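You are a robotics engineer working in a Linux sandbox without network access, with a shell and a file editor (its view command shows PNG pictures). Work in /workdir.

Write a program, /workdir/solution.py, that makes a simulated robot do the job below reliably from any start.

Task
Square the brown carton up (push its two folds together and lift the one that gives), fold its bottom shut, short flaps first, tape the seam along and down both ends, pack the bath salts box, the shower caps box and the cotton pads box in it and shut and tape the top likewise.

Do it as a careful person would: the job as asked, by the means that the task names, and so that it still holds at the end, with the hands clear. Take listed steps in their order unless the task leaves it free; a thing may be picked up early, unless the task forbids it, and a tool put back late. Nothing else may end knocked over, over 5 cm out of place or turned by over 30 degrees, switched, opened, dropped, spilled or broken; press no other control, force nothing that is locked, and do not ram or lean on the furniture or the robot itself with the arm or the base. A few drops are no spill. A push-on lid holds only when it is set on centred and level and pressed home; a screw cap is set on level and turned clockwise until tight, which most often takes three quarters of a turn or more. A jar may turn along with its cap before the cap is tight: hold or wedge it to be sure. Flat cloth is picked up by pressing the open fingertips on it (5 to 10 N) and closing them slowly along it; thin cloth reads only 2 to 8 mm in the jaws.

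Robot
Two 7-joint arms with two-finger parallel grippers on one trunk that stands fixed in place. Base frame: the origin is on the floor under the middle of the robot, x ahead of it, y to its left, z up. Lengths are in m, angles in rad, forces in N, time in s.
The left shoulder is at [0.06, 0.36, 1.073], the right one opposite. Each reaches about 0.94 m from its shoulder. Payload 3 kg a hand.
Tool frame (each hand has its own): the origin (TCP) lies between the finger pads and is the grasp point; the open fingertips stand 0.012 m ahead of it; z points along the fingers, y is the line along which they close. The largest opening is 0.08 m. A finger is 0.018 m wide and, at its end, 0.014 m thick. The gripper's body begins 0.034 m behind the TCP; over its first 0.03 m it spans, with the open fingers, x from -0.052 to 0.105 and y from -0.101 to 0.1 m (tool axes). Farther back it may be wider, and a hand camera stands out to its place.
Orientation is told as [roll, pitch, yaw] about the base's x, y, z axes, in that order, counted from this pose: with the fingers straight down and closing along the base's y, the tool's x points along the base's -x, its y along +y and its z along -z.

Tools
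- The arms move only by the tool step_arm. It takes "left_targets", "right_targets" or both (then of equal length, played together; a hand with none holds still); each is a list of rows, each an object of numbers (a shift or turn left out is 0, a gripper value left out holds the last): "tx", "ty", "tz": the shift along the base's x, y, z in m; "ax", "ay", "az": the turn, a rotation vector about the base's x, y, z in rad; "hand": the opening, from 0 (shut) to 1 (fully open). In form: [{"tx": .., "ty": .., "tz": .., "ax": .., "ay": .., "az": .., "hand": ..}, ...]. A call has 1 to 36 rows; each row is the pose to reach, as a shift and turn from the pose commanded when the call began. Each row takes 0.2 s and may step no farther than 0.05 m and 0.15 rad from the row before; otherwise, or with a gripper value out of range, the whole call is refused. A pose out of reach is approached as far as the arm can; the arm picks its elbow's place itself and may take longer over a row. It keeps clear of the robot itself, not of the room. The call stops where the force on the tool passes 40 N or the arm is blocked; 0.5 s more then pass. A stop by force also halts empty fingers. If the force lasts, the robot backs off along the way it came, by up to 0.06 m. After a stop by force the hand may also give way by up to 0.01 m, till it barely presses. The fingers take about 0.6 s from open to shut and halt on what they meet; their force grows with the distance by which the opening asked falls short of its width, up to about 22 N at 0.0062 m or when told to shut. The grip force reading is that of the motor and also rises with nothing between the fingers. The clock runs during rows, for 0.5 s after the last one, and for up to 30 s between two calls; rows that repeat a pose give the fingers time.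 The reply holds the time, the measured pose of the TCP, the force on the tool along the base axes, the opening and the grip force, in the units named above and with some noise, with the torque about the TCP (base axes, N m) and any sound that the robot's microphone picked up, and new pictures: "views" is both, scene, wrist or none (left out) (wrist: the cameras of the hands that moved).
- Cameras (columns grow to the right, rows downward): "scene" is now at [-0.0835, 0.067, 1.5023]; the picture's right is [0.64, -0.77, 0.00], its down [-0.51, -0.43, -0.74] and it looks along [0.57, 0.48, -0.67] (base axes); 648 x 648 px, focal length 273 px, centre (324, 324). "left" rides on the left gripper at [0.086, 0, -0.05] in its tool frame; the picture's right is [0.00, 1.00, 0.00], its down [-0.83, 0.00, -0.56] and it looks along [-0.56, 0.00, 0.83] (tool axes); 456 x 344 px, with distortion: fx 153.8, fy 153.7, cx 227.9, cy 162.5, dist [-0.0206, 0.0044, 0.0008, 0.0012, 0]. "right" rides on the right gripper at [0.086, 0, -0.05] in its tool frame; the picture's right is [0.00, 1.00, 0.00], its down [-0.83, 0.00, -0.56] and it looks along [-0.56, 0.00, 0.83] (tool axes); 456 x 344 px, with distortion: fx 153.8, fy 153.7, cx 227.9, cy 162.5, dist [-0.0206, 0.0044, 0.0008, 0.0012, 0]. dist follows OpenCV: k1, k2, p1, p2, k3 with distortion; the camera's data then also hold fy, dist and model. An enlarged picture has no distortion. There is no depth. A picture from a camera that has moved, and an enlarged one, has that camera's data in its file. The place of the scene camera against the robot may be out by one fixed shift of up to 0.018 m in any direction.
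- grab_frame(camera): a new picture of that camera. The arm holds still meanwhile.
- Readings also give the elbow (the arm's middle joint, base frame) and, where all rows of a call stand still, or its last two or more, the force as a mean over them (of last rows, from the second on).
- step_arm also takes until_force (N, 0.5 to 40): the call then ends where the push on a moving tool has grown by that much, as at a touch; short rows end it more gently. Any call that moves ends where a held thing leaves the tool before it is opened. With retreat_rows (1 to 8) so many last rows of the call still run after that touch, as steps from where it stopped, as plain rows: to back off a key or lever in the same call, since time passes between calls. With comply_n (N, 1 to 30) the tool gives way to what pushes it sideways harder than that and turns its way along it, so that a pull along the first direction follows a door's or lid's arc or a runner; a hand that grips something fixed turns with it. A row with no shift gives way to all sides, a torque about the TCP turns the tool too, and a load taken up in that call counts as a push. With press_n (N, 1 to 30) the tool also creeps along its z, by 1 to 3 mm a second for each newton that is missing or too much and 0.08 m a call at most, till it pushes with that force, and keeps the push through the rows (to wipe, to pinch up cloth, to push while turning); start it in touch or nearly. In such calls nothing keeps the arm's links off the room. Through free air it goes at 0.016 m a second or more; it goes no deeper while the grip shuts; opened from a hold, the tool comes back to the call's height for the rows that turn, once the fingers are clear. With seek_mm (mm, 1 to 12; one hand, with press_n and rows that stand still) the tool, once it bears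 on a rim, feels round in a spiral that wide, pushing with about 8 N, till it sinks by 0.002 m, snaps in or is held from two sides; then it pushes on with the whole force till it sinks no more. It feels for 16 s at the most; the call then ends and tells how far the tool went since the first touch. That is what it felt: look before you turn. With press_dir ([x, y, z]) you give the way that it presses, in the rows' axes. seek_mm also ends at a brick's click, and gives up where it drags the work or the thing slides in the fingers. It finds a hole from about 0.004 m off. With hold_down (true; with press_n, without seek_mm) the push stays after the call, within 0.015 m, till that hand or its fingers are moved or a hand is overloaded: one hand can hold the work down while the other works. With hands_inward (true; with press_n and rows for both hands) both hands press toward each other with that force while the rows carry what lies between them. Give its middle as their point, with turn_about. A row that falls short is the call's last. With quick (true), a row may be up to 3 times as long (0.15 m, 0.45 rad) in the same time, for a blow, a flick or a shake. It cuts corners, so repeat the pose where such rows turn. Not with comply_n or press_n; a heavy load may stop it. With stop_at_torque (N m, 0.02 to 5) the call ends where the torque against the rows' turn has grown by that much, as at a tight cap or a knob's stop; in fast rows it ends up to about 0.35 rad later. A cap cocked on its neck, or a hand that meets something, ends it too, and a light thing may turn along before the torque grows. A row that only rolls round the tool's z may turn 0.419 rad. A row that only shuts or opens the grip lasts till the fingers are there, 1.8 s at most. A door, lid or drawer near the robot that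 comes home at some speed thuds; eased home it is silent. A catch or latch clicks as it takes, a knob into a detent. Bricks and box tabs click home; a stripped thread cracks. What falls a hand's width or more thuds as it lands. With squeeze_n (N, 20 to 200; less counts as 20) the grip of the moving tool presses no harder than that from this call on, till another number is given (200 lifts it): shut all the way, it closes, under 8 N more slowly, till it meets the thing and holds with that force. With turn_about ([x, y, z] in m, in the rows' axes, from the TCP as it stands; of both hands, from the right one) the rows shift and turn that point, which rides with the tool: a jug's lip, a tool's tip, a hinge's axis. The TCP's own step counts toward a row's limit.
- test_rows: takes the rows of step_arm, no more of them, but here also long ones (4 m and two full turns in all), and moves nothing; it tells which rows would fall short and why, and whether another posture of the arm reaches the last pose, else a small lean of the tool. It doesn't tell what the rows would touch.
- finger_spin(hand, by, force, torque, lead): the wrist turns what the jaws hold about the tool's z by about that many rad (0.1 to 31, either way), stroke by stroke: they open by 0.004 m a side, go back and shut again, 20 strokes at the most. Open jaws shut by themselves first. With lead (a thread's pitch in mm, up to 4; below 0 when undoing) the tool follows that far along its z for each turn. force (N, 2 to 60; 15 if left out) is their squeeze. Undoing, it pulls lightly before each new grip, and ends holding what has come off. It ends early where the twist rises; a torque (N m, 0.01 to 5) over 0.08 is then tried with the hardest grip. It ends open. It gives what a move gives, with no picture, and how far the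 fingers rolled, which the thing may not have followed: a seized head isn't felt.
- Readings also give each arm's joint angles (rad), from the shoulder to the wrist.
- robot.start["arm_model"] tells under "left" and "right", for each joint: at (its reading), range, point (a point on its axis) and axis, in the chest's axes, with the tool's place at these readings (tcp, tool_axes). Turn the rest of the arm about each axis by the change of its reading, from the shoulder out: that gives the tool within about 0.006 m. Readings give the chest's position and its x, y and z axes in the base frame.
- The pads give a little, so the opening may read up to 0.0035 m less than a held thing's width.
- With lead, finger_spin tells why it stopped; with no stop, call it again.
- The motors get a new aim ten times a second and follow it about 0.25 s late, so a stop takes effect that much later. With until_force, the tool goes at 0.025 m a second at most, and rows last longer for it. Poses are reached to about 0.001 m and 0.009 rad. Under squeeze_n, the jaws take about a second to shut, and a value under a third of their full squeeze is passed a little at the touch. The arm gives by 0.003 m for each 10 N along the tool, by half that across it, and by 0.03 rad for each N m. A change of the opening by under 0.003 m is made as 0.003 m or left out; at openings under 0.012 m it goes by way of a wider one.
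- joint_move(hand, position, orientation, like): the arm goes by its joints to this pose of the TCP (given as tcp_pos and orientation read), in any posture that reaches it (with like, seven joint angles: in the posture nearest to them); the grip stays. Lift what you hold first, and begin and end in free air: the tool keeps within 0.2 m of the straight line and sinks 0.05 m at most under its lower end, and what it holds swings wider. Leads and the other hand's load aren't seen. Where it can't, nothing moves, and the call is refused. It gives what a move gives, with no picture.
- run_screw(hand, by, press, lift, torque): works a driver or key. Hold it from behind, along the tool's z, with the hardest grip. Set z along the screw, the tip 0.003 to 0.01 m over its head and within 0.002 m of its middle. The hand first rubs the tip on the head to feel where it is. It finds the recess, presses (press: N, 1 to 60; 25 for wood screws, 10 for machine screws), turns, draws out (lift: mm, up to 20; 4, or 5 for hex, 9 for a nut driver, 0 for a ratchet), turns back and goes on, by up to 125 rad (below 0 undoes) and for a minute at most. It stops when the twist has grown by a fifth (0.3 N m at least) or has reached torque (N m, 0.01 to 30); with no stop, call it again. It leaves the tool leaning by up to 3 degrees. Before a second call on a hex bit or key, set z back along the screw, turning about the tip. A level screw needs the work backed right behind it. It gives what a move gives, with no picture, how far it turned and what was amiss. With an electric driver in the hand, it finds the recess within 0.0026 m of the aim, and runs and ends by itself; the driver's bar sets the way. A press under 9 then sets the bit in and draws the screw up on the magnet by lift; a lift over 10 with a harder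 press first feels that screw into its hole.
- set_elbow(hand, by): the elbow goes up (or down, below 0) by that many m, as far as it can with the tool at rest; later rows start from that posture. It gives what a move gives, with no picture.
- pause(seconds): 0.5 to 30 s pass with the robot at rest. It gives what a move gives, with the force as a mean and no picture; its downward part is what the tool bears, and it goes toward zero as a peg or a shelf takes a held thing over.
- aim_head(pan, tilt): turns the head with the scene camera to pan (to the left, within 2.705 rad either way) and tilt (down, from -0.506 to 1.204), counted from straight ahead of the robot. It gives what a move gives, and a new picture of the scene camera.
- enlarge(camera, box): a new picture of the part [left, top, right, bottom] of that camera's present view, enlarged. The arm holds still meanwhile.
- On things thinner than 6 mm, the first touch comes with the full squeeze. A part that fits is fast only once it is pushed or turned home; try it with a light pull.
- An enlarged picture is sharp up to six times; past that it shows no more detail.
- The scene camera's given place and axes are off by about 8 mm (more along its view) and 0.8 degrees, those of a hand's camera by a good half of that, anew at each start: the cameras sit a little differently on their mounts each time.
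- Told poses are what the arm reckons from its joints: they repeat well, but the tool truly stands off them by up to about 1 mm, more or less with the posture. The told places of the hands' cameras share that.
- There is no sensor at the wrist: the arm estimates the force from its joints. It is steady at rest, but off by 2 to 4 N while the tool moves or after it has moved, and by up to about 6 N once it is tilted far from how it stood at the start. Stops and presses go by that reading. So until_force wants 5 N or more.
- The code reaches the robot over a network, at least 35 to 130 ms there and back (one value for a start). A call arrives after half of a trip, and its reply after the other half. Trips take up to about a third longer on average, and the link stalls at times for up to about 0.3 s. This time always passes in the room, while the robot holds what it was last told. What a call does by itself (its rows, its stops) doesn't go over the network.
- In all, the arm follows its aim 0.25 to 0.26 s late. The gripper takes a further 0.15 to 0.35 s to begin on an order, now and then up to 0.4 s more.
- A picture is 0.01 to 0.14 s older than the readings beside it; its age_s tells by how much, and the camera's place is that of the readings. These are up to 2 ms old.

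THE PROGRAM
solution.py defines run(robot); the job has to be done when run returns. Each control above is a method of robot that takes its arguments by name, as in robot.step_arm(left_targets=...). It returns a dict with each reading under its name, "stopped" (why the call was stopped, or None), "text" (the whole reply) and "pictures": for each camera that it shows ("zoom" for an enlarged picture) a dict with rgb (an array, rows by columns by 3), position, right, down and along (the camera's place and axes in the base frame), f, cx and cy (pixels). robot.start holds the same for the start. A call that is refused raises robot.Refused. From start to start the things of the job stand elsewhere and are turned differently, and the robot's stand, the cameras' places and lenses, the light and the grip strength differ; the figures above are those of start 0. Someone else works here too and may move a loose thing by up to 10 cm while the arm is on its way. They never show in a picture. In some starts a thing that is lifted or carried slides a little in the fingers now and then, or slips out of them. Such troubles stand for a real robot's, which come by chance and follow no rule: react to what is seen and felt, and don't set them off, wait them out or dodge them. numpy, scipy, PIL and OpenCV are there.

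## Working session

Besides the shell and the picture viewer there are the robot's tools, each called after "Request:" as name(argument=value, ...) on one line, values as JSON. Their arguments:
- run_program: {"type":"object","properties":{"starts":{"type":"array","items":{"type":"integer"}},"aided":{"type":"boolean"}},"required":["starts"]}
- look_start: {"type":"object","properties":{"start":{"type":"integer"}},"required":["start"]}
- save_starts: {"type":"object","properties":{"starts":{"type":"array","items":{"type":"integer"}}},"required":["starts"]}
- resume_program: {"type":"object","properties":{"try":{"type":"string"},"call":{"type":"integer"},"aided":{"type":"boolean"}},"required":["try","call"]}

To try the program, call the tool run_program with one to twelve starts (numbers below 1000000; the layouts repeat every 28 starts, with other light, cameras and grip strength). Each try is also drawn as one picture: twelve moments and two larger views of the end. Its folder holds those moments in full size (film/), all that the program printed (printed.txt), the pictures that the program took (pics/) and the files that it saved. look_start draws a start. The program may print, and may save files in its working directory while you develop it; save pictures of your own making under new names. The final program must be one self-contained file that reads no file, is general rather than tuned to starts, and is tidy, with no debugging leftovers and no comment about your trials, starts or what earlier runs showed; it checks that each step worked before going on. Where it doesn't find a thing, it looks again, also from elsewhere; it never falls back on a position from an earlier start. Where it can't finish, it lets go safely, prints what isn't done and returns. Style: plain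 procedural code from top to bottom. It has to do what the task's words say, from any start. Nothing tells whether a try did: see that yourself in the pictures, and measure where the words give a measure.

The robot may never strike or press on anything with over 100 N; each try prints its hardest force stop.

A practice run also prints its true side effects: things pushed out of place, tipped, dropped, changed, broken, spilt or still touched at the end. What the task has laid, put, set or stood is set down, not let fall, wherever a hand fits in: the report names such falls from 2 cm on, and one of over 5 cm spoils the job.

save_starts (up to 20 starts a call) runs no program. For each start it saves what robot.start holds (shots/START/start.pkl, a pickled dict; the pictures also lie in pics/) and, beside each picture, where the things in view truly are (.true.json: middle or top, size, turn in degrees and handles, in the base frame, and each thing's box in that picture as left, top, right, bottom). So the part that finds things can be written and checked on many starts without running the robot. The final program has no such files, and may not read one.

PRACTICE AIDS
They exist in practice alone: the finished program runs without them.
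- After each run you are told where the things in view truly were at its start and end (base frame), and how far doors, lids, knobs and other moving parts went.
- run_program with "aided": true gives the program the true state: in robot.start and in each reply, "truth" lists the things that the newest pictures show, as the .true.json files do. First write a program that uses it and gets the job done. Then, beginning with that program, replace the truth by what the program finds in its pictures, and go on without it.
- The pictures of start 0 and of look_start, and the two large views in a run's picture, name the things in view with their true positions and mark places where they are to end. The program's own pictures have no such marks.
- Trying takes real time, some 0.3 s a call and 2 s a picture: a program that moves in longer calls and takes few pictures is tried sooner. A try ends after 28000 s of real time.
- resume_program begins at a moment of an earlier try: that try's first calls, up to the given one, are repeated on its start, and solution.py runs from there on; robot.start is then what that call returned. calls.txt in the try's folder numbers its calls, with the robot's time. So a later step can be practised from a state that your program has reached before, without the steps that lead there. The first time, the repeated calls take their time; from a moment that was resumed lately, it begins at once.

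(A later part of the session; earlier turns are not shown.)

Request:
run_program(starts=[76,77,79,80,81,82,83,84,85,86,87,88])

```text
start 76: the program ran to its end; ended at 764 s after 371 calls; force stops 1, the hardest at 40 N; side effects: none; picture: runs/087_start76/film.png
truly, at the start (base frame, m): brown carton middle [0.709, -0.12, 0.732], turned -96.0 degrees; bath salts box middle [0.674, 0.093, 0.755], turned -123.0 degrees; brown carton inside top [0.667, -0.116, 0.804], turned -96.0 degrees; shower caps box middle [0.708, 0.252, 0.746], turned 159.0 degrees; cotton pads box middle [0.86, 0.141, 0.757], turned 136.0 degrees; brown carton back bottom flap middle [0.612, -0.251, 0.741], turned to 0.0 degrees (shut 90.0, open 0.0); brown carton front bottom flap middle [0.626, -0.112, 0.732], turned to 0.0 degrees (shut 90.0, open 0.0); brown carton left bottom flap middle [0.633, -0.077, 0.738], turned to 0.0 degrees (shut 90.0, open 0.0); brown carton back wall middle [0.695, -0.26, 0.741], turned to 178.0 degrees (shut 90.0, open 0.0); brown carton left wall middle [0.713, -0.085, 0.738], turned to 2.0 degrees (shut 90.0, open 0.0); brown carton back top flap middle [0.779, -0.268, 0.741], turned to 0.0 degrees (shut 90.0, open 0.0); brown carton front top flap middle [0.793, -0.129, 0.732], turned to 0.0 degrees (shut 90.0, open 0.0); brown carton left top flap middle [0.792, -0.093, 0.738], turned to 0.0 degrees (shut 90.0, open 0.0)
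truly, at the end (base frame, m): brown carton middle [0.633, -0.072, 0.78], turned 179.0 degrees; bath salts box middle [0.683, -0.002, 0.762], turned 179.0 degrees; shower caps box middle [0.682, -0.008, 0.803], turned 179.0 degrees; cotton pads box middle [0.586, -0.004, 0.764], turned -1.0 degrees; red tape gun middle [0.74, -0.504, 0.759], turned 34.0 degrees; brown carton back top flap middle [0.628, 0.036, 0.828], turned to 90.2 degrees (shut 90.0, open 0.0); brown carton front top flap middle [0.634, -0.036, 0.828], turned to 90.3 degrees (shut 90.0, open 0.0); brown carton back wall middle [0.628, 0.072, 0.78], turned to 92.8 degrees (shut 90.0, open 0.0)
truly, parts that move: brown carton back bottom flap turns from 90 (shut) to 0 (open) degrees: 0 at the start, 0 to 90.4 on the way, 90 at the end; brown carton front bottom flap turns from 90 (shut) to 0 (open) degrees: 0 at the start, -0.3 to 90.5 on the way, 90 at the end; brown carton left bottom flap turns from 90 (shut) to 0 (open) degrees: 0 at the start, 0 to 156.1 on the way, 89.7 at the end; brown carton back wall turns from 90 (shut) to 0 (open) degrees: 178 at the start, 47.1 to 178 on the way, 92.8 at the end; brown carton left wall turns from 90 (shut) to 0 (open) degrees: 2 at the start, 2 to 132.9 on the way, 87.2 at the end; brown carton back top flap turns from 90 (shut) to 0 (open) degrees: 0 at the start, -88.5 to 90.2 on the way, 90.2 at the end; brown carton front top flap turns from 90 (shut) to 0 (open) degrees: 0 at the start, -68.6 to 90.3 on the way, 90.3 at the end; brown carton left top flap turns from 90 (shut) to 0 (open) degrees: 0 at the start, 0 to 93.2 on the way, 89.9 at the end
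The carton is packed, and taped at the bottom and the top.

start 77: the program ran to its end; ended at 711 s after 341 calls; force stops 0; side effects: none; picture: runs/087_start77/film.png
truly, at the start (base frame, m): brown carton middle [0.697, -0.04, 0.733], turned -99.0 degrees; bath salts box middle [0.573, 0.207, 0.756], turned -72.0 degrees; brown carton inside top [0.655, -0.034, 0.805], turned -99.0 degrees; shower caps box middle [0.554, 0.363, 0.747], turned -92.0 degrees; cotton pads box middle [0.728, 0.231, 0.758], turned -113.0 degrees; brown carton back bottom flap middle [0.593, -0.166, 0.742], turned to 0.0 degrees (shut 90.0, open 0.0); brown carton back wall middle [0.676, -0.179, 0.742], turned to 178.0 degrees (shut 90.0, open 0.0); brown carton front bottom flap middle [0.614, -0.028, 0.733], turned to 0.0 degrees (shut 90.0, open 0.0); brown carton left bottom flap middle [0.623, 0.006, 0.739], turned to 0.0 degrees (shut 90.0, open 0.0); brown carton back top flap middle [0.759, -0.191, 0.742], turned to 0.0 degrees (shut 90.0, open 0.0); brown carton left wall middle [0.702, -0.005, 0.739], turned to 2.0 degrees (shut 90.0, open 0.0); red tape gun middle [0.729, -0.391, 0.76], turned 25.0 degrees; brown carton front top flap middle [0.78, -0.053, 0.733], turned to 0.0 degrees (shut 90.0, open 0.0); brown carton left top flap middle [0.781, -0.017, 0.739], turned to 0.0 degrees (shut 90.0, open 0.0)
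truly, at the end (base frame, m): brown carton middle [0.639, -0.038, 0.781], turned -179.0 degrees; shower caps box middle [0.686, 0.031, 0.804], turned 1.0 degrees; cotton pads box middle [0.587, 0.031, 0.765], turned -178.0 degrees; red tape gun middle [0.727, -0.388, 0.76], turned 25.0 degrees; brown carton back top flap middle [0.632, 0.07, 0.829], turned to 90.1 degrees (shut 90.0, open 0.0); brown carton front top flap middle [0.638, -0.002, 0.829], turned to 90.3 degrees (shut 90.0, open 0.0)
truly, parts that move: brown carton back bottom flap turns from 90 (shut) to 0 (open) degrees: 0 at the start, 0 to 90.5 on the way, 90 at the end; brown carton back wall turns from 90 (shut) to 0 (open) degrees: 178 at the start, 46.3 to 178 on the way, 92 at the end; brown carton front bottom flap turns from 90 (shut) to 0 (open) degrees: 0 at the start, -0.3 to 90.5 on the way, 90 at the end; brown carton left bottom flap turns from 90 (shut) to 0 (open) degrees: 0 at the start, 0 to 153.9 on the way, 89.7 at the end; brown carton back top flap turns from 90 (shut) to 0 (open) degrees: 0 at the start, -87.9 to 90.1 on the way, 90.1 at the end; brown carton left wall turns from 90 (shut) to 0 (open) degrees: 2 at the start, 2 to 133.7 on the way, 88 at the end; brown carton front top flap turns from 90 (shut) to 0 (open) degrees: 0 at the start, -66.8 to 90.3 on the way, 90.3 at the end; brown carton left top flap turns from 90 (shut) to 0 (open) degrees: 0 at the start, 0 to 93.1 on the way, 89.9 at the end
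The carton is packed, and taped at the bottom and the top.

start 79: the program ran to its end; ended at 361 s after 175 calls; force stops 1, the hardest at 40 N; side effects: none; picture: runs/087_start79/film.png
truly, at the start (base frame, m): brown carton middle [0.601, -0.017, 0.751], turned -2.0 degrees; bath salts box middle [0.731, 0.353, 0.774], turned -9.0 degrees; brown carton inside top [0.6, -0.06, 0.823], turned -2.0 degrees; shower caps box middle [0.628, 0.212, 0.765], turned -74.0 degrees; cotton pads box middle [0.75, 0.226, 0.776], turned 36.0 degrees; brown carton left bottom flap middle [0.564, -0.096, 0.757], turned to 0.0 degrees (shut 90.0, open 0.0); brown carton front bottom flap middle [0.599, -0.101, 0.751], turned to 0.0 degrees (shut 90.0, open 0.0); brown carton left wall middle [0.566, -0.016, 0.757], turned to 2.0 degrees (shut 90.0, open 0.0); brown carton back bottom flap middle [0.739, -0.105, 0.76], turned to 0.0 degrees (shut 90.0, open 0.0); brown carton left top flap middle [0.568, 0.064, 0.757], turned to 0.0 degrees (shut 90.0, open 0.0); brown carton front top flap middle [0.604, 0.066, 0.751], turned to 0.0 degrees (shut 90.0, open 0.0); brown carton back wall middle [0.741, -0.022, 0.76], turned to 178.0 degrees (shut 90.0, open 0.0); brown carton back top flap middle [0.744, 0.062, 0.76], turned to 0.0 degrees (shut 90.0, open 0.0); red tape gun middle [0.76, -0.379, 0.778], turned -1.0 degrees
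truly, at the end (base frame, m): brown carton middle [0.633, 0.061, 0.868], turned 180.0 degrees; bath salts box middle [0.731, 0.353, 0.774], turned -9.0 degrees; brown carton inside top [0.632, -0.011, 0.91], turned 180.0 degrees; shower caps box middle [0.495, 0.389, 0.765], turned -1.0 degrees; cotton pads box middle [0.499, 0.5, 0.776], turned -1.0 degrees
truly, parts that move: brown carton left bottom flap turns from 90 (shut) to 0 (open) degrees: 0 at the start, 0 to 156.8 on the way, 94.7 at the end; brown carton front bottom flap turns from 90 (shut) to 0 (open) degrees: 0 at the start, -0.1 to 90.5 on the way, 90.5 at the end; brown carton left wall turns from 90 (shut) to 0 (open) degrees: 2 at the start, 2 to 133.4 on the way, 88.4 at the end; brown carton back bottom flap turns from 90 (shut) to 0 (open) degrees: 0 at the start, 0 to 90.5 on the way, 90.4 at the end; brown carton left top flap turns from 90 (shut) to 0 (open) degrees: 0 at the start, 0 to 0.4 on the way, 0.4 at the end; brown carton front top flap turns from 90 (shut) to 0 (open) degrees: 0 at the start, 0 to 1.4 on the way, 1.4 at the end; brown carton back wall turns from 90 (shut) to 0 (open) degrees: 178 at the start, 46.6 to 178 on the way, 91.6 at the end; brown carton back top flap turns from 90 (shut) to 0 (open) degrees: 0 at the start, 0 to 2.5 on the way, 1.2 at the end
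Given up: stopped in row 18 (right hand): the force on the tool passed its limit at 40 N (the readings are from after the stop); the commanded pose is now the measured one. Not done: tape the bottom; turn the carton over; pack the three boxes; fold the top shut; tape the top; leave the tape gun where it was.

start 80: the program ran to its end; ended at 426 s after 238 calls; force stops 1, the hardest at 40 N; side effects: tape gun on the floor; picture: runs/087_start80/film.png
truly, at the start (base frame, m): brown carton middle [0.614, -0.174, 0.742], turned -54.0 degrees; bath salts box middle [0.587, 0.235, 0.765], turned 30.0 degrees; brown carton inside top [0.58, -0.199, 0.814], turned -54.0 degrees; shower caps box middle [0.744, 0.204, 0.756], turned -137.0 degrees; cotton pads box middle [0.637, 0.118, 0.767], turned -79.0 degrees; brown carton front bottom flap middle [0.546, -0.223, 0.742], turned to 0.0 degrees (shut 90.0, open 0.0); brown carton left bottom flap middle [0.529, -0.192, 0.748], turned to 0.0 degrees (shut 90.0, open 0.0); brown carton back bottom flap middle [0.628, -0.337, 0.751], turned to 0.0 degrees (shut 90.0, open 0.0); brown carton left wall middle [0.594, -0.146, 0.748], turned to 2.0 degrees (shut 90.0, open 0.0); brown carton back wall middle [0.696, -0.288, 0.751], turned to 178.0 degrees (shut 90.0, open 0.0); brown carton left top flap middle [0.659, -0.099, 0.748], turned to 0.0 degrees (shut 90.0, open 0.0); brown carton front top flap middle [0.682, -0.125, 0.742], turned to 0.0 degrees (shut 90.0, open 0.0); brown carton back top flap middle [0.764, -0.239, 0.751], turned to 0.0 degrees (shut 90.0, open 0.0); red tape gun middle [0.709, -0.539, 0.769], turned 7.0 degrees
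truly, at the end (base frame, m): brown carton middle [0.632, -0.071, 0.859], turned 0.0 degrees; bath salts box middle [0.49, 0.4, 0.765], turned 0.0 degrees; brown carton inside top [0.631, 0.001, 0.901], turned 0.0 degrees; shower caps box middle [0.599, 0.39, 0.756], turned -180.0 degrees; cotton pads box middle [0.535, 0.3, 0.767], turned 0.0 degrees
truly, parts that move: brown carton front bottom flap turns from 90 (shut) to 0 (open) degrees: 0 at the start, -0.2 to 90.4 on the way, 90.4 at the end; brown carton left bottom flap turns from 90 (shut) to 0 (open) degrees: 0 at the start, 0 to 154.7 on the way, 93.4 at the end; brown carton back bottom flap turns from 90 (shut) to 0 (open) degrees: 0 at the start, 0 to 90.5 on the way, 90.5 at the end; brown carton left wall turns from 90 (shut) to 0 (open) degrees: 2 at the start, 2 to 133 on the way, 87.2 at the end; brown carton back wall turns from 90 (shut) to 0 (open) degrees: 178 at the start, 47 to 178 on the way, 92.8 at the end; brown carton left top flap turns from 90 (shut) to 0 (open) degrees: 0 at the start, 0 to 0.4 on the way, 0.4 at the end; brown carton front top flap turns from 90 (shut) to 0 (open) degrees: 0 at the start, 0 to 2.3 on the way, 0.9 at the end; brown carton back top flap turns from 90 (shut) to 0 (open) degrees: 0 at the start, 0 to 1.9 on the way, 1.9 at the end
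Given up: the tape gun is not to be seen. Not done: tape the bottom; turn the carton over; pack the three boxes; fold the top shut; tape the top; leave the tape gun where it was.

start 81: the program ran to its end; ended at 679 s after 316 calls; force stops 0; side effects: none; picture: runs/087_start81/film.png
truly, at the start (base frame, m): brown carton middle [0.647, 0.075, 0.751], turned -81.0 degrees; bath salts box middle [0.603, 0.236, 0.774], turned 9.0 degrees; brown carton inside top [0.606, 0.069, 0.823], turned -81.0 degrees; shower caps box middle [0.57, 0.32, 0.765], turned -11.0 degrees; cotton pads box middle [0.708, 0.4, 0.776], turned 18.0 degrees; brown carton back bottom flap middle [0.586, -0.076, 0.76], turned to 0.0 degrees (shut 90.0, open 0.0); brown carton back wall middle [0.669, -0.063, 0.76], turned to 178.0 degrees (shut 90.0, open 0.0); brown carton back top flap middle [0.752, -0.05, 0.76], turned to 0.0 degrees (shut 90.0, open 0.0); brown carton front bottom flap middle [0.564, 0.062, 0.751], turned to 0.0 degrees (shut 90.0, open 0.0); brown carton left bottom flap middle [0.563, 0.097, 0.757], turned to 0.0 degrees (shut 90.0, open 0.0); brown carton left wall middle [0.642, 0.11, 0.757], turned to 2.0 degrees (shut 90.0, open 0.0); red tape gun middle [0.838, -0.249, 0.778], turned 42.0 degrees; brown carton front top flap middle [0.73, 0.088, 0.751], turned to 0.0 degrees (shut 90.0, open 0.0); brown carton left top flap middle [0.721, 0.122, 0.757], turned to 0.0 degrees (shut 90.0, open 0.0)
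truly, at the end (base frame, m): brown carton middle [0.634, -0.072, 0.799], turned -180.0 degrees; bath salts box middle [0.682, -0.001, 0.781], turned 3.0 degrees; shower caps box middle [0.683, 0.007, 0.822], turned 0.0 degrees; cotton pads box middle [0.582, -0.003, 0.783], turned 180.0 degrees; brown carton back top flap middle [0.627, 0.036, 0.847], turned to 90.3 degrees (shut 90.0, open 0.0); brown carton front top flap middle [0.634, -0.036, 0.847], turned to 90.3 degrees (shut 90.0, open 0.0)
truly, parts that move: brown carton back bottom flap turns from 90 (shut) to 0 (open) degrees: 0 at the start, 0 to 90.4 on the way, 90 at the end; brown carton back wall turns from 90 (shut) to 0 (open) degrees: 178 at the start, 46.3 to 178 on the way, 92.8 at the end; brown carton back top flap turns from 90 (shut) to 0 (open) degrees: 0 at the start, -88.5 to 90.3 on the way, 90.3 at the end; brown carton front bottom flap turns from 90 (shut) to 0 (open) degrees: 0 at the start, -0.5 to 90.4 on the way, 90 at the end; brown carton left bottom flap turns from 90 (shut) to 0 (open) degrees: 0 at the start, 0 to 152.4 on the way, 89.7 at the end; brown carton left wall turns from 90 (shut) to 0 (open) degrees: 2 at the start, 2 to 133.7 on the way, 87.2 at the end; brown carton front top flap turns from 90 (shut) to 0 (open) degrees: 0 at the start, -66.3 to 90.3 on the way, 90.3 at the end; brown carton left top flap turns from 90 (shut) to 0 (open) degrees: 0 at the start, 0 to 93.3 on the way, 89.9 at the end
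The carton is packed, and taped at the bottom and the top.

start 82: the program ran to its end; ended at 750 s after 370 calls; force stops 0; side effects: none; picture: runs/087_start82/film.png
truly, at the start (base frame, m): brown carton middle [0.661, 0.062, 0.74], turned -51.0 degrees; bath salts box middle [0.488, 0.233, 0.763], turned -175.0 degrees; brown carton inside top [0.629, 0.035, 0.812], turned -51.0 degrees; shower caps box middle [0.521, 0.413, 0.754], turned 144.0 degrees; cotton pads box middle [0.67, 0.285, 0.765], turned 110.0 degrees; brown carton left bottom flap middle [0.577, 0.039, 0.746], turned to 0.0 degrees (shut 90.0, open 0.0); brown carton front bottom flap middle [0.596, 0.009, 0.74], turned to 0.0 degrees (shut 90.0, open 0.0); brown carton back bottom flap middle [0.684, -0.1, 0.749], turned to 0.0 degrees (shut 90.0, open 0.0); brown carton left wall middle [0.639, 0.089, 0.746], turned to 2.0 degrees (shut 90.0, open 0.0); brown carton back wall middle [0.749, -0.048, 0.749], turned to 178.0 degrees (shut 90.0, open 0.0); brown carton left top flap middle [0.702, 0.139, 0.746], turned to 0.0 degrees (shut 90.0, open 0.0); brown carton front top flap middle [0.727, 0.114, 0.74], turned to 0.0 degrees (shut 90.0, open 0.0); brown carton back top flap middle [0.814, 0.005, 0.749], turned to 0.0 degrees (shut 90.0, open 0.0)
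truly, at the end (base frame, m): brown carton middle [0.636, -0.049, 0.788], turned -178.0 degrees; shower caps box middle [0.684, 0.021, 0.811], turned -177.0 degrees; cotton pads box middle [0.589, 0.019, 0.772], turned 3.0 degrees; brown carton back top flap middle [0.626, 0.059, 0.836], turned to 90.3 degrees (shut 90.0, open 0.0); brown carton front top flap middle [0.635, -0.013, 0.836], turned to 90.3 degrees (shut 90.0, open 0.0); brown carton back wall middle [0.625, 0.095, 0.788], turned to 92.5 degrees (shut 90.0, open 0.0)
truly, parts that move: brown carton left bottom flap turns from 90 (shut) to 0 (open) degrees: 0 at the start, 0 to 153 on the way, 89.7 at the end; brown carton front bottom flap turns from 90 (shut) to 0 (open) degrees: 0 at the start, -0.2 to 90.4 on the way, 90 at the end; brown carton back bottom flap turns from 90 (shut) to 0 (open) degrees: 0 at the start, 0 to 90.5 on the way, 90 at the end; brown carton left wall turns from 90 (shut) to 0 (open) degrees: 2 at the start, 2 to 134.4 on the way, 87.5 at the end; brown carton back wall turns from 90 (shut) to 0 (open) degrees: 178 at the start, 45.6 to 178 on the way, 92.5 at the end; brown carton left top flap turns from 90 (shut) to 0 (open) degrees: 0 at the start, 0 to 93.1 on the way, 90 at the end; brown carton front top flap turns from 90 (shut) to 0 (open) degrees: 0 at the start, -88.7 to 90.3 on the way, 90.3 at the end; brown carton back top flap turns from 90 (shut) to 0 (open) degrees: 0 at the start, -88.6 to 90.3 on the way, 90.3 at the end
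The carton is packed, and taped at the bottom and the top.

start 83: the program ran to its end; ended at 800 s after 404 calls; force stops 0; side effects: none; picture: runs/087_start83/film.png
truly, at the start (base frame, m): brown carton middle [0.619, 0.12, 0.734], turned -75.0 degrees; bath salts box middle [0.531, 0.281, 0.757], turned 95.0 degrees; brown carton inside top [0.578, 0.11, 0.806], turned -75.0 degrees; shower caps box middle [0.59, 0.505, 0.748], turned -15.0 degrees; cotton pads box middle [0.418, 0.32, 0.759], turned 135.0 degrees; brown carton back wall middle [0.654, -0.015, 0.743], turned to 178.0 degrees (shut 90.0, open 0.0); brown carton back top flap middle [0.735, 0.006, 0.743], turned to 0.0 degrees (shut 90.0, open 0.0); brown carton back bottom flap middle [0.573, -0.036, 0.743], turned to 0.0 degrees (shut 90.0, open 0.0); brown carton left wall middle [0.61, 0.154, 0.74], turned to 2.0 degrees (shut 90.0, open 0.0); brown carton front top flap middle [0.7, 0.141, 0.734], turned to 0.0 degrees (shut 90.0, open 0.0); brown carton front bottom flap middle [0.538, 0.099, 0.734], turned to 0.0 degrees (shut 90.0, open 0.0); brown carton left top flap middle [0.687, 0.174, 0.74], turned to 0.0 degrees (shut 90.0, open 0.0); brown carton left bottom flap middle [0.533, 0.134, 0.74], turned to 0.0 degrees (shut 90.0, open 0.0); red tape gun middle [0.758, -0.242, 0.761], turned 25.0 degrees; leaflet middle [0.993, 0.145, 0.865], turned -75.0 degrees
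truly, at the end (base frame, m): brown carton middle [0.608, 0.091, 0.782], turned 177.0 degrees; shower caps box middle [0.659, 0.154, 0.805], turned -3.0 degrees; cotton pads box middle [0.56, 0.164, 0.766], turned -6.0 degrees; red tape gun middle [0.752, -0.239, 0.761], turned 25.0 degrees; brown carton right top flap middle [0.537, 0.168, 0.826], turned to 90.0 degrees (shut 90.0, open 0.0); brown carton front top flap middle [0.609, 0.127, 0.83], turned to 90.3 degrees (shut 90.0, open 0.0); brown carton back top flap middle [0.606, 0.199, 0.83], turned to 90.3 degrees (shut 90.0, open 0.0)
truly, parts that move: brown carton back wall turns from 90 (shut) to 0 (open) degrees: 178 at the start, 47.2 to 178 on the way, 92.8 at the end; brown carton back top flap turns from 90 (shut) to 0 (open) degrees: 0 at the start, -88.6 to 90.3 on the way, 90.3 at the end; brown carton back bottom flap turns from 90 (shut) to 0 (open) degrees: 0 at the start, 0 to 90.5 on the way, 90 at the end; brown carton left wall turns from 90 (shut) to 0 (open) degrees: 2 at the start, 2 to 132.8 on the way, 87.2 at the end; brown carton front top flap turns from 90 (shut) to 0 (open) degrees: 0 at the start, -88.9 to 90.3 on the way, 90.3 at the end; brown carton front bottom flap turns from 90 (shut) to 0 (open) degrees: 0 at the start, -0.3 to 90.4 on the way, 90 at the end; brown carton left top flap turns from 90 (shut) to 0 (open) degrees: 0 at the start, 0 to 93.3 on the way, 90 at the end; brown carton left bottom flap turns from 90 (shut) to 0 (open) degrees: 0 at the start, 0 to 153.9 on the way, 89.7 at the end
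The carton is packed, and taped at the bottom and the top.

start 84: the program ran to its end; ended at 782 s after 373 calls; force stops 0; side effects: none; picture: runs/087_start84/film.png
truly, at the start (base frame, m): brown carton middle [0.727, -0.165, 0.741], turned -96.0 degrees; bath salts box middle [0.736, 0.06, 0.764], turned -44.0 degrees; brown carton inside top [0.685, -0.161, 0.812], turned -96.0 degrees; shower caps box middle [0.703, 0.252, 0.755], turned -98.0 degrees; cotton pads box middle [0.927, 0.143, 0.766], turned -1.0 degrees; brown carton back bottom flap middle [0.63, -0.296, 0.75], turned to 0.0 degrees (shut 90.0, open 0.0); brown carton front bottom flap middle [0.643, -0.156, 0.741], turned to 0.0 degrees (shut 90.0, open 0.0); brown carton left bottom flap middle [0.651, -0.122, 0.747], turned to 0.0 degrees (shut 90.0, open 0.0); brown carton back wall middle [0.713, -0.304, 0.75], turned to 178.0 degrees (shut 90.0, open 0.0); brown carton left wall middle [0.73, -0.13, 0.747], turned to 2.0 degrees (shut 90.0, open 0.0); brown carton back top flap middle [0.797, -0.312, 0.75], turned to 0.0 degrees (shut 90.0, open 0.0); brown carton front top flap middle [0.81, -0.173, 0.741], turned to 0.0 degrees (shut 90.0, open 0.0); brown carton left top flap middle [0.81, -0.138, 0.747], turned to 0.0 degrees (shut 90.0, open 0.0)
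truly, at the end (base frame, m): brown carton middle [0.638, 0.06, 0.789], turned 0.0 degrees; shower caps box middle [0.69, -0.01, 0.812], turned -1.0 degrees; cotton pads box middle [0.593, -0.015, 0.773], turned 177.0 degrees; brown carton front top flap middle [0.637, 0.025, 0.837], turned to 90.3 degrees (shut 90.0, open 0.0); brown carton back top flap middle [0.644, -0.047, 0.837], turned to 90.3 degrees (shut 90.0, open 0.0)
truly, parts that move: brown carton back bottom flap turns from 90 (shut) to 0 (open) degrees: 0 at the start, 0 to 90.4 on the way, 90 at the end; brown carton front bottom flap turns from 90 (shut) to 0 (open) degrees: 0 at the start, -0.3 to 90.5 on the way, 90 at the end; brown carton left bottom flap turns from 90 (shut) to 0 (open) degrees: 0 at the start, 0 to 160 on the way, 89.7 at the end; brown carton back wall turns from 90 (shut) to 0 (open) degrees: 178 at the start, 46.7 to 178 on the way, 92.8 at the end; brown carton left wall turns from 90 (shut) to 0 (open) degrees: 2 at the start, 2 to 133.3 on the way, 87.2 at the end; brown carton back top flap turns from 90 (shut) to 0 (open) degrees: 0 at the start, -89 to 90.3 on the way, 90.3 at the end; brown carton front top flap turns from 90 (shut) to 0 (open) degrees: 0 at the start, -89.2 to 90.3 on the way, 90.3 at the end; brown carton left top flap turns from 90 (shut) to 0 (open) degrees: 0 at the start, 0 to 116.4 on the way, 90 at the end
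The carton is packed, and taped at the bottom and the top.

start 85: the program ran to its end; ended at 765 s after 364 calls; force stops 0; side effects: none; picture: runs/087_start85/film.png
truly, at the start (base frame, m): brown carton middle [0.673, -0.214, 0.733], turned -94.0 degrees; bath salts box middle [0.505, -0.058, 0.756], turned -35.0 degrees; brown carton inside top [0.631, -0.212, 0.804], turned -94.0 degrees; shower caps box middle [0.567, 0.11, 0.747], turned 177.0 degrees; cotton pads box middle [0.749, -0.025, 0.758], turned -42.0 degrees; brown carton back bottom flap middle [0.58, -0.349, 0.741], turned to 0.0 degrees (shut 90.0, open 0.0); brown carton back wall middle [0.664, -0.354, 0.741], turned to 178.0 degrees (shut 90.0, open 0.0); brown carton front bottom flap middle [0.589, -0.209, 0.733], turned to 0.0 degrees (shut 90.0, open 0.0); brown carton left bottom flap middle [0.595, -0.174, 0.739], turned to 0.0 degrees (shut 90.0, open 0.0); red tape gun middle [0.549, -0.617, 0.76], turned -11.0 degrees; brown carton left wall middle [0.675, -0.179, 0.739], turned to 2.0 degrees (shut 90.0, open 0.0); brown carton back top flap middle [0.748, -0.359, 0.741], turned to 0.0 degrees (shut 90.0, open 0.0); brown carton left top flap middle [0.755, -0.184, 0.739], turned to 0.0 degrees (shut 90.0, open 0.0)
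truly, at the end (base frame, m): brown carton middle [0.638, -0.071, 0.781], turned -180.0 degrees; bath salts box middle [0.687, -0.002, 0.763], turned 0.0 degrees; shower caps box middle [0.686, 0.004, 0.804], turned 179.0 degrees; cotton pads box middle [0.591, -0.003, 0.765], turned 180.0 degrees; red tape gun middle [0.55, -0.614, 0.76], turned -10.0 degrees; brown carton back top flap middle [0.631, 0.036, 0.829], turned to 90.3 degrees (shut 90.0, open 0.0); brown carton front top flap middle [0.637, -0.036, 0.829], turned to 90.3 degrees (shut 90.0, open 0.0)
truly, parts that move: brown carton back bottom flap turns from 90 (shut) to 0 (open) degrees: 0 at the start, 0 to 90.5 on the way, 90 at the end; brown carton back wall turns from 90 (shut) to 0 (open) degrees: 178 at the start, 46.9 to 178 on the way, 92.7 at the end; brown carton front bottom flap turns from 90 (shut) to 0 (open) degrees: 0 at the start, 0 to 90.5 on the way, 90 at the end; brown carton left bottom flap turns from 90 (shut) to 0 (open) degrees: 0 at the start, 0 to 156.5 on the way, 89.7 at the end; brown carton left wall turns from 90 (shut) to 0 (open) degrees: 2 at the start, 2 to 133.1 on the way, 87.3 at the end; brown carton back top flap turns from 90 (shut) to 0 (open) degrees: 0 at the start, -88.2 to 90.3 on the way, 90.3 at the end; brown carton left top flap turns from 90 (shut) to 0 (open) degrees: 0 at the start, 0 to 93.1 on the way, 90 at the end; brown carton front top flap turns from 90 (shut) to 0 (open) degrees: 0 at the start, -69.3 to 90.3 on the way, 90.3 at the end
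The carton is packed, and taped at the bottom and the top.

start 86: the program ran to its end; ended at 878 s after 426 calls; force stops 0; side effects: none; picture: runs/087_start86/film.png
truly, at the start (base frame, m): bath salts box middle [0.841, -0.175, 0.763], turned -87.0 degrees; brown carton inside top [0.536, -0.236, 0.811], turned -95.0 degrees; shower caps box middle [0.742, -0.001, 0.754], turned 63.0 degrees; cotton pads box middle [0.752, -0.13, 0.765], turned 44.0 degrees; brown carton back bottom flap middle [0.482, -0.372, 0.748], turned to 0.0 degrees (shut 90.0, open 0.0); brown carton back wall middle [0.565, -0.379, 0.748], turned to 178.0 degrees (shut 90.0, open 0.0); brown carton back top flap middle [0.649, -0.387, 0.748], turned to 0.0 degrees (shut 90.0, open 0.0); brown carton front bottom flap middle [0.494, -0.233, 0.74], turned to 0.0 degrees (shut 90.0, open 0.0); brown carton left bottom flap middle [0.501, -0.198, 0.746], turned to 0.0 degrees (shut 90.0, open 0.0); brown carton left wall middle [0.581, -0.205, 0.746], turned to 2.0 degrees (shut 90.0, open 0.0); brown carton front top flap middle [0.661, -0.247, 0.74], turned to 0.0 degrees (shut 90.0, open 0.0); brown carton left top flap middle [0.66, -0.212, 0.746], turned to 0.0 degrees (shut 90.0, open 0.0)
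truly, at the end (base frame, m): brown carton middle [0.617, -0.023, 0.788], turned 4.0 degrees; bath salts box middle [0.678, -0.092, 0.77], turned 4.0 degrees; shower caps box middle [0.675, -0.086, 0.811], turned -177.0 degrees; cotton pads box middle [0.575, -0.101, 0.772], turned -176.0 degrees; brown carton front top flap middle [0.62, -0.058, 0.836], turned to 90.3 degrees (shut 90.0, open 0.0)
truly, parts that move: brown carton back bottom flap turns from 90 (shut) to 0 (open) degrees: 0 at the start, 0 to 90.5 on the way, 90 at the end; brown carton back wall turns from 90 (shut) to 0 (open) degrees: 178 at the start, 47.2 to 178 on the way, 91.8 at the end; brown carton back top flap turns from 90 (shut) to 0 (open) degrees: 0 at the start, -88 to 90.3 on the way, 90.2 at the end; brown carton front bottom flap turns from 90 (shut) to 0 (open) degrees: 0 at the start, -0.4 to 90.5 on the way, 90 at the end; brown carton left bottom flap turns from 90 (shut) to 0 (open) degrees: 0 at the start, 0 to 154.8 on the way, 89.7 at the end; brown carton left wall turns from 90 (shut) to 0 (open) degrees: 2 at the start, 2 to 132.8 on the way, 88.2 at the end; brown carton front top flap turns from 90 (shut) to 0 (open) degrees: 0 at the start, -87.9 to 90.3 on the way, 90.3 at the end; brown carton left top flap turns from 90 (shut) to 0 (open) degrees: 0 at the start, 0 to 116.4 on the way, 90 at the end
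The carton is packed, and taped at the bottom and the top.

start 87: the program ran to its end; ended at 717 s after 344 calls; force stops 0; side effects: none; picture: runs/087_start87/film.png
truly, at the start (base frame, m): brown carton middle [0.627, -0.075, 0.749], turned -92.0 degrees; bath salts box middle [0.613, 0.128, 0.772], turned 106.0 degrees; brown carton inside top [0.585, -0.074, 0.821], turned -92.0 degrees; shower caps box middle [0.505, 0.155, 0.763], turned -8.0 degrees; cotton pads box middle [0.668, 0.26, 0.774], turned 45.0 degrees; brown carton back bottom flap middle [0.537, -0.212, 0.758], turned to 0.0 degrees (shut 90.0, open 0.0); brown carton back wall middle [0.621, -0.215, 0.758], turned to 178.0 degrees (shut 90.0, open 0.0); brown carton front bottom flap middle [0.543, -0.072, 0.749], turned to 0.0 degrees (shut 90.0, open 0.0); brown carton back top flap middle [0.705, -0.218, 0.758], turned to 0.0 degrees (shut 90.0, open 0.0); brown carton left bottom flap middle [0.548, -0.037, 0.756], turned to 0.0 degrees (shut 90.0, open 0.0); brown carton left wall middle [0.628, -0.04, 0.756], turned to 2.0 degrees (shut 90.0, open 0.0); brown carton front top flap middle [0.711, -0.078, 0.749], turned to 0.0 degrees (shut 90.0, open 0.0); brown carton left top flap middle [0.708, -0.043, 0.756], turned to 0.0 degrees (shut 90.0, open 0.0); red tape gun middle [0.656, -0.463, 0.776], turned 8.0 degrees
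truly, at the end (base frame, m): brown carton middle [0.634, -0.072, 0.797], turned -179.0 degrees; bath salts box middle [0.681, -0.001, 0.78], turned -179.0 degrees; shower caps box middle [0.681, -0.006, 0.821], turned 1.0 degrees; cotton pads box middle [0.582, -0.004, 0.782], turned 179.0 degrees; red tape gun middle [0.654, -0.458, 0.776], turned 7.0 degrees; brown carton front top flap middle [0.634, -0.036, 0.845], turned to 90.3 degrees (shut 90.0, open 0.0); brown carton back top flap middle [0.626, 0.036, 0.845], turned to 90.3 degrees (shut 90.0, open 0.0)
truly, parts that move: brown carton back bottom flap turns from 90 (shut) to 0 (open) degrees: 0 at the start, 0 to 90.5 on the way, 90 at the end; brown carton back wall turns from 90 (shut) to 0 (open) degrees: 178 at the start, 46.3 to 178 on the way, 92.7 at the end; brown carton front bottom flap turns from 90 (shut) to 0 (open) degrees: 0 at the start, 0 to 90.4 on the way, 90 at the end; brown carton back top flap turns from 90 (shut) to 0 (open) degrees: 0 at the start, -88.5 to 90.3 on the way, 90.3 at the end; brown carton left bottom flap turns from 90 (shut) to 0 (open) degrees: 0 at the start, 0 to 155.1 on the way, 89.7 at the end; brown carton left wall turns from 90 (shut) to 0 (open) degrees: 2 at the start, 2 to 133.7 on the way, 87.3 at the end; brown carton front top flap turns from 90 (shut) to 0 (open) degrees: 0 at the start, -88.5 to 90.3 on the way, 90.3 at the end; brown carton left top flap turns from 90 (shut) to 0 (open) degrees: 0 at the start, 0 to 93.4 on the way, 90 at the end
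The carton is packed, and taped at the bottom and the top.

start 88: the program ran to its end; ended at 777 s after 368 calls; force stops 0; side effects: none; picture: runs/087_start88/film.png
truly, at the start (base frame, m): brown carton middle [0.675, -0.336, 0.748], turned -115.0 degrees; bath salts box middle [0.608, -0.108, 0.771], turned -98.0 degrees; brown carton inside top [0.637, -0.318, 0.82], turned -115.0 degrees; shower caps box middle [0.728, -0.003, 0.762], turned 4.0 degrees; cotton pads box middle [0.849, -0.218, 0.773], turned 169.0 degrees; brown carton back bottom flap middle [0.539, -0.427, 0.757], turned to 0.0 degrees (shut 90.0, open 0.0); brown carton back wall middle [0.615, -0.463, 0.757], turned to 178.0 degrees (shut 90.0, open 0.0); brown carton front bottom flap middle [0.599, -0.3, 0.748], turned to 0.0 degrees (shut 90.0, open 0.0); brown carton left bottom flap middle [0.617, -0.27, 0.754], turned to 0.0 degrees (shut 90.0, open 0.0); brown carton left wall middle [0.69, -0.304, 0.754], turned to 2.0 degrees (shut 90.0, open 0.0); brown carton back top flap middle [0.691, -0.498, 0.757], turned to 0.0 degrees (shut 90.0, open 0.0); brown carton front top flap middle [0.75, -0.372, 0.748], turned to 0.0 degrees (shut 90.0, open 0.0); brown carton left top flap middle [0.762, -0.338, 0.754], turned to 0.0 degrees (shut 90.0, open 0.0); red tape gun middle [0.611, -0.705, 0.775], turned -10.0 degrees
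truly, at the end (base frame, m): brown carton middle [0.614, -0.039, 0.796], turned 5.0 degrees; bath salts box middle [0.675, -0.107, 0.779], turned 4.0 degrees; shower caps box middle [0.672, -0.098, 0.819], turned 5.0 degrees; cotton pads box middle [0.576, -0.117, 0.78], turned 6.0 degrees; red tape gun middle [0.504, -0.458, 0.775], turned -10.0 degrees
truly, parts that move: brown carton back bottom flap turns from 90 (shut) to 0 (open) degrees: 0 at the start, 0 to 90.5 on the way, 90 at the end; brown carton back wall turns from 90 (shut) to 0 (open) degrees: 178 at the start, 47.2 to 178 on the way, 91.9 at the end; brown carton front bottom flap turns from 90 (shut) to 0 (open) degrees: 0 at the start, 0 to 90.5 on the way, 90 at the end; brown carton left bottom flap turns from 90 (shut) to 0 (open) degrees: 0 at the start, 0 to 154.4 on the way, 89.7 at the end; brown carton left wall turns from 90 (shut) to 0 (open) degrees: 2 at the start, 2 to 132.8 on the way, 88.1 at the end; brown carton back top flap turns from 90 (shut) to 0 (open) degrees: 0 at the start, -88.4 to 90.3 on the way, 90.3 at the end; brown carton front top flap turns from 90 (shut) to 0 (open) degrees: 0 at the start, -64.1 to 90.3 on the way, 90.3 at the end; brown carton left top flap turns from 90 (shut) to 0 (open) degrees: 0 at the start, 0 to 116.4 on the way, 90 at the end
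Given up: the tape gun does not slide to its place. Not done: tape the top; leave the tape gun where it was.
```

```bash
cd /workdir; ls runs | tail -20; wc -l src/*.py
```

```text
079_start58
080_start58
081_start58
082_start58
083_start69
084_start67
085_start67
086_start69
087_start76
087_start77
087_start79
087_start80
087_start81
087_start82
087_start83
087_start84
087_start85
087_start86
087_start87
087_start88
  267 src/a_base.py
  305 src/b_vision.py
  263 src/c_front.py
  214 src/d_carton.py
  274 src/e_tape.py
  110 src/f_pack.py
   53 src/z_run.py
 1486 total
```

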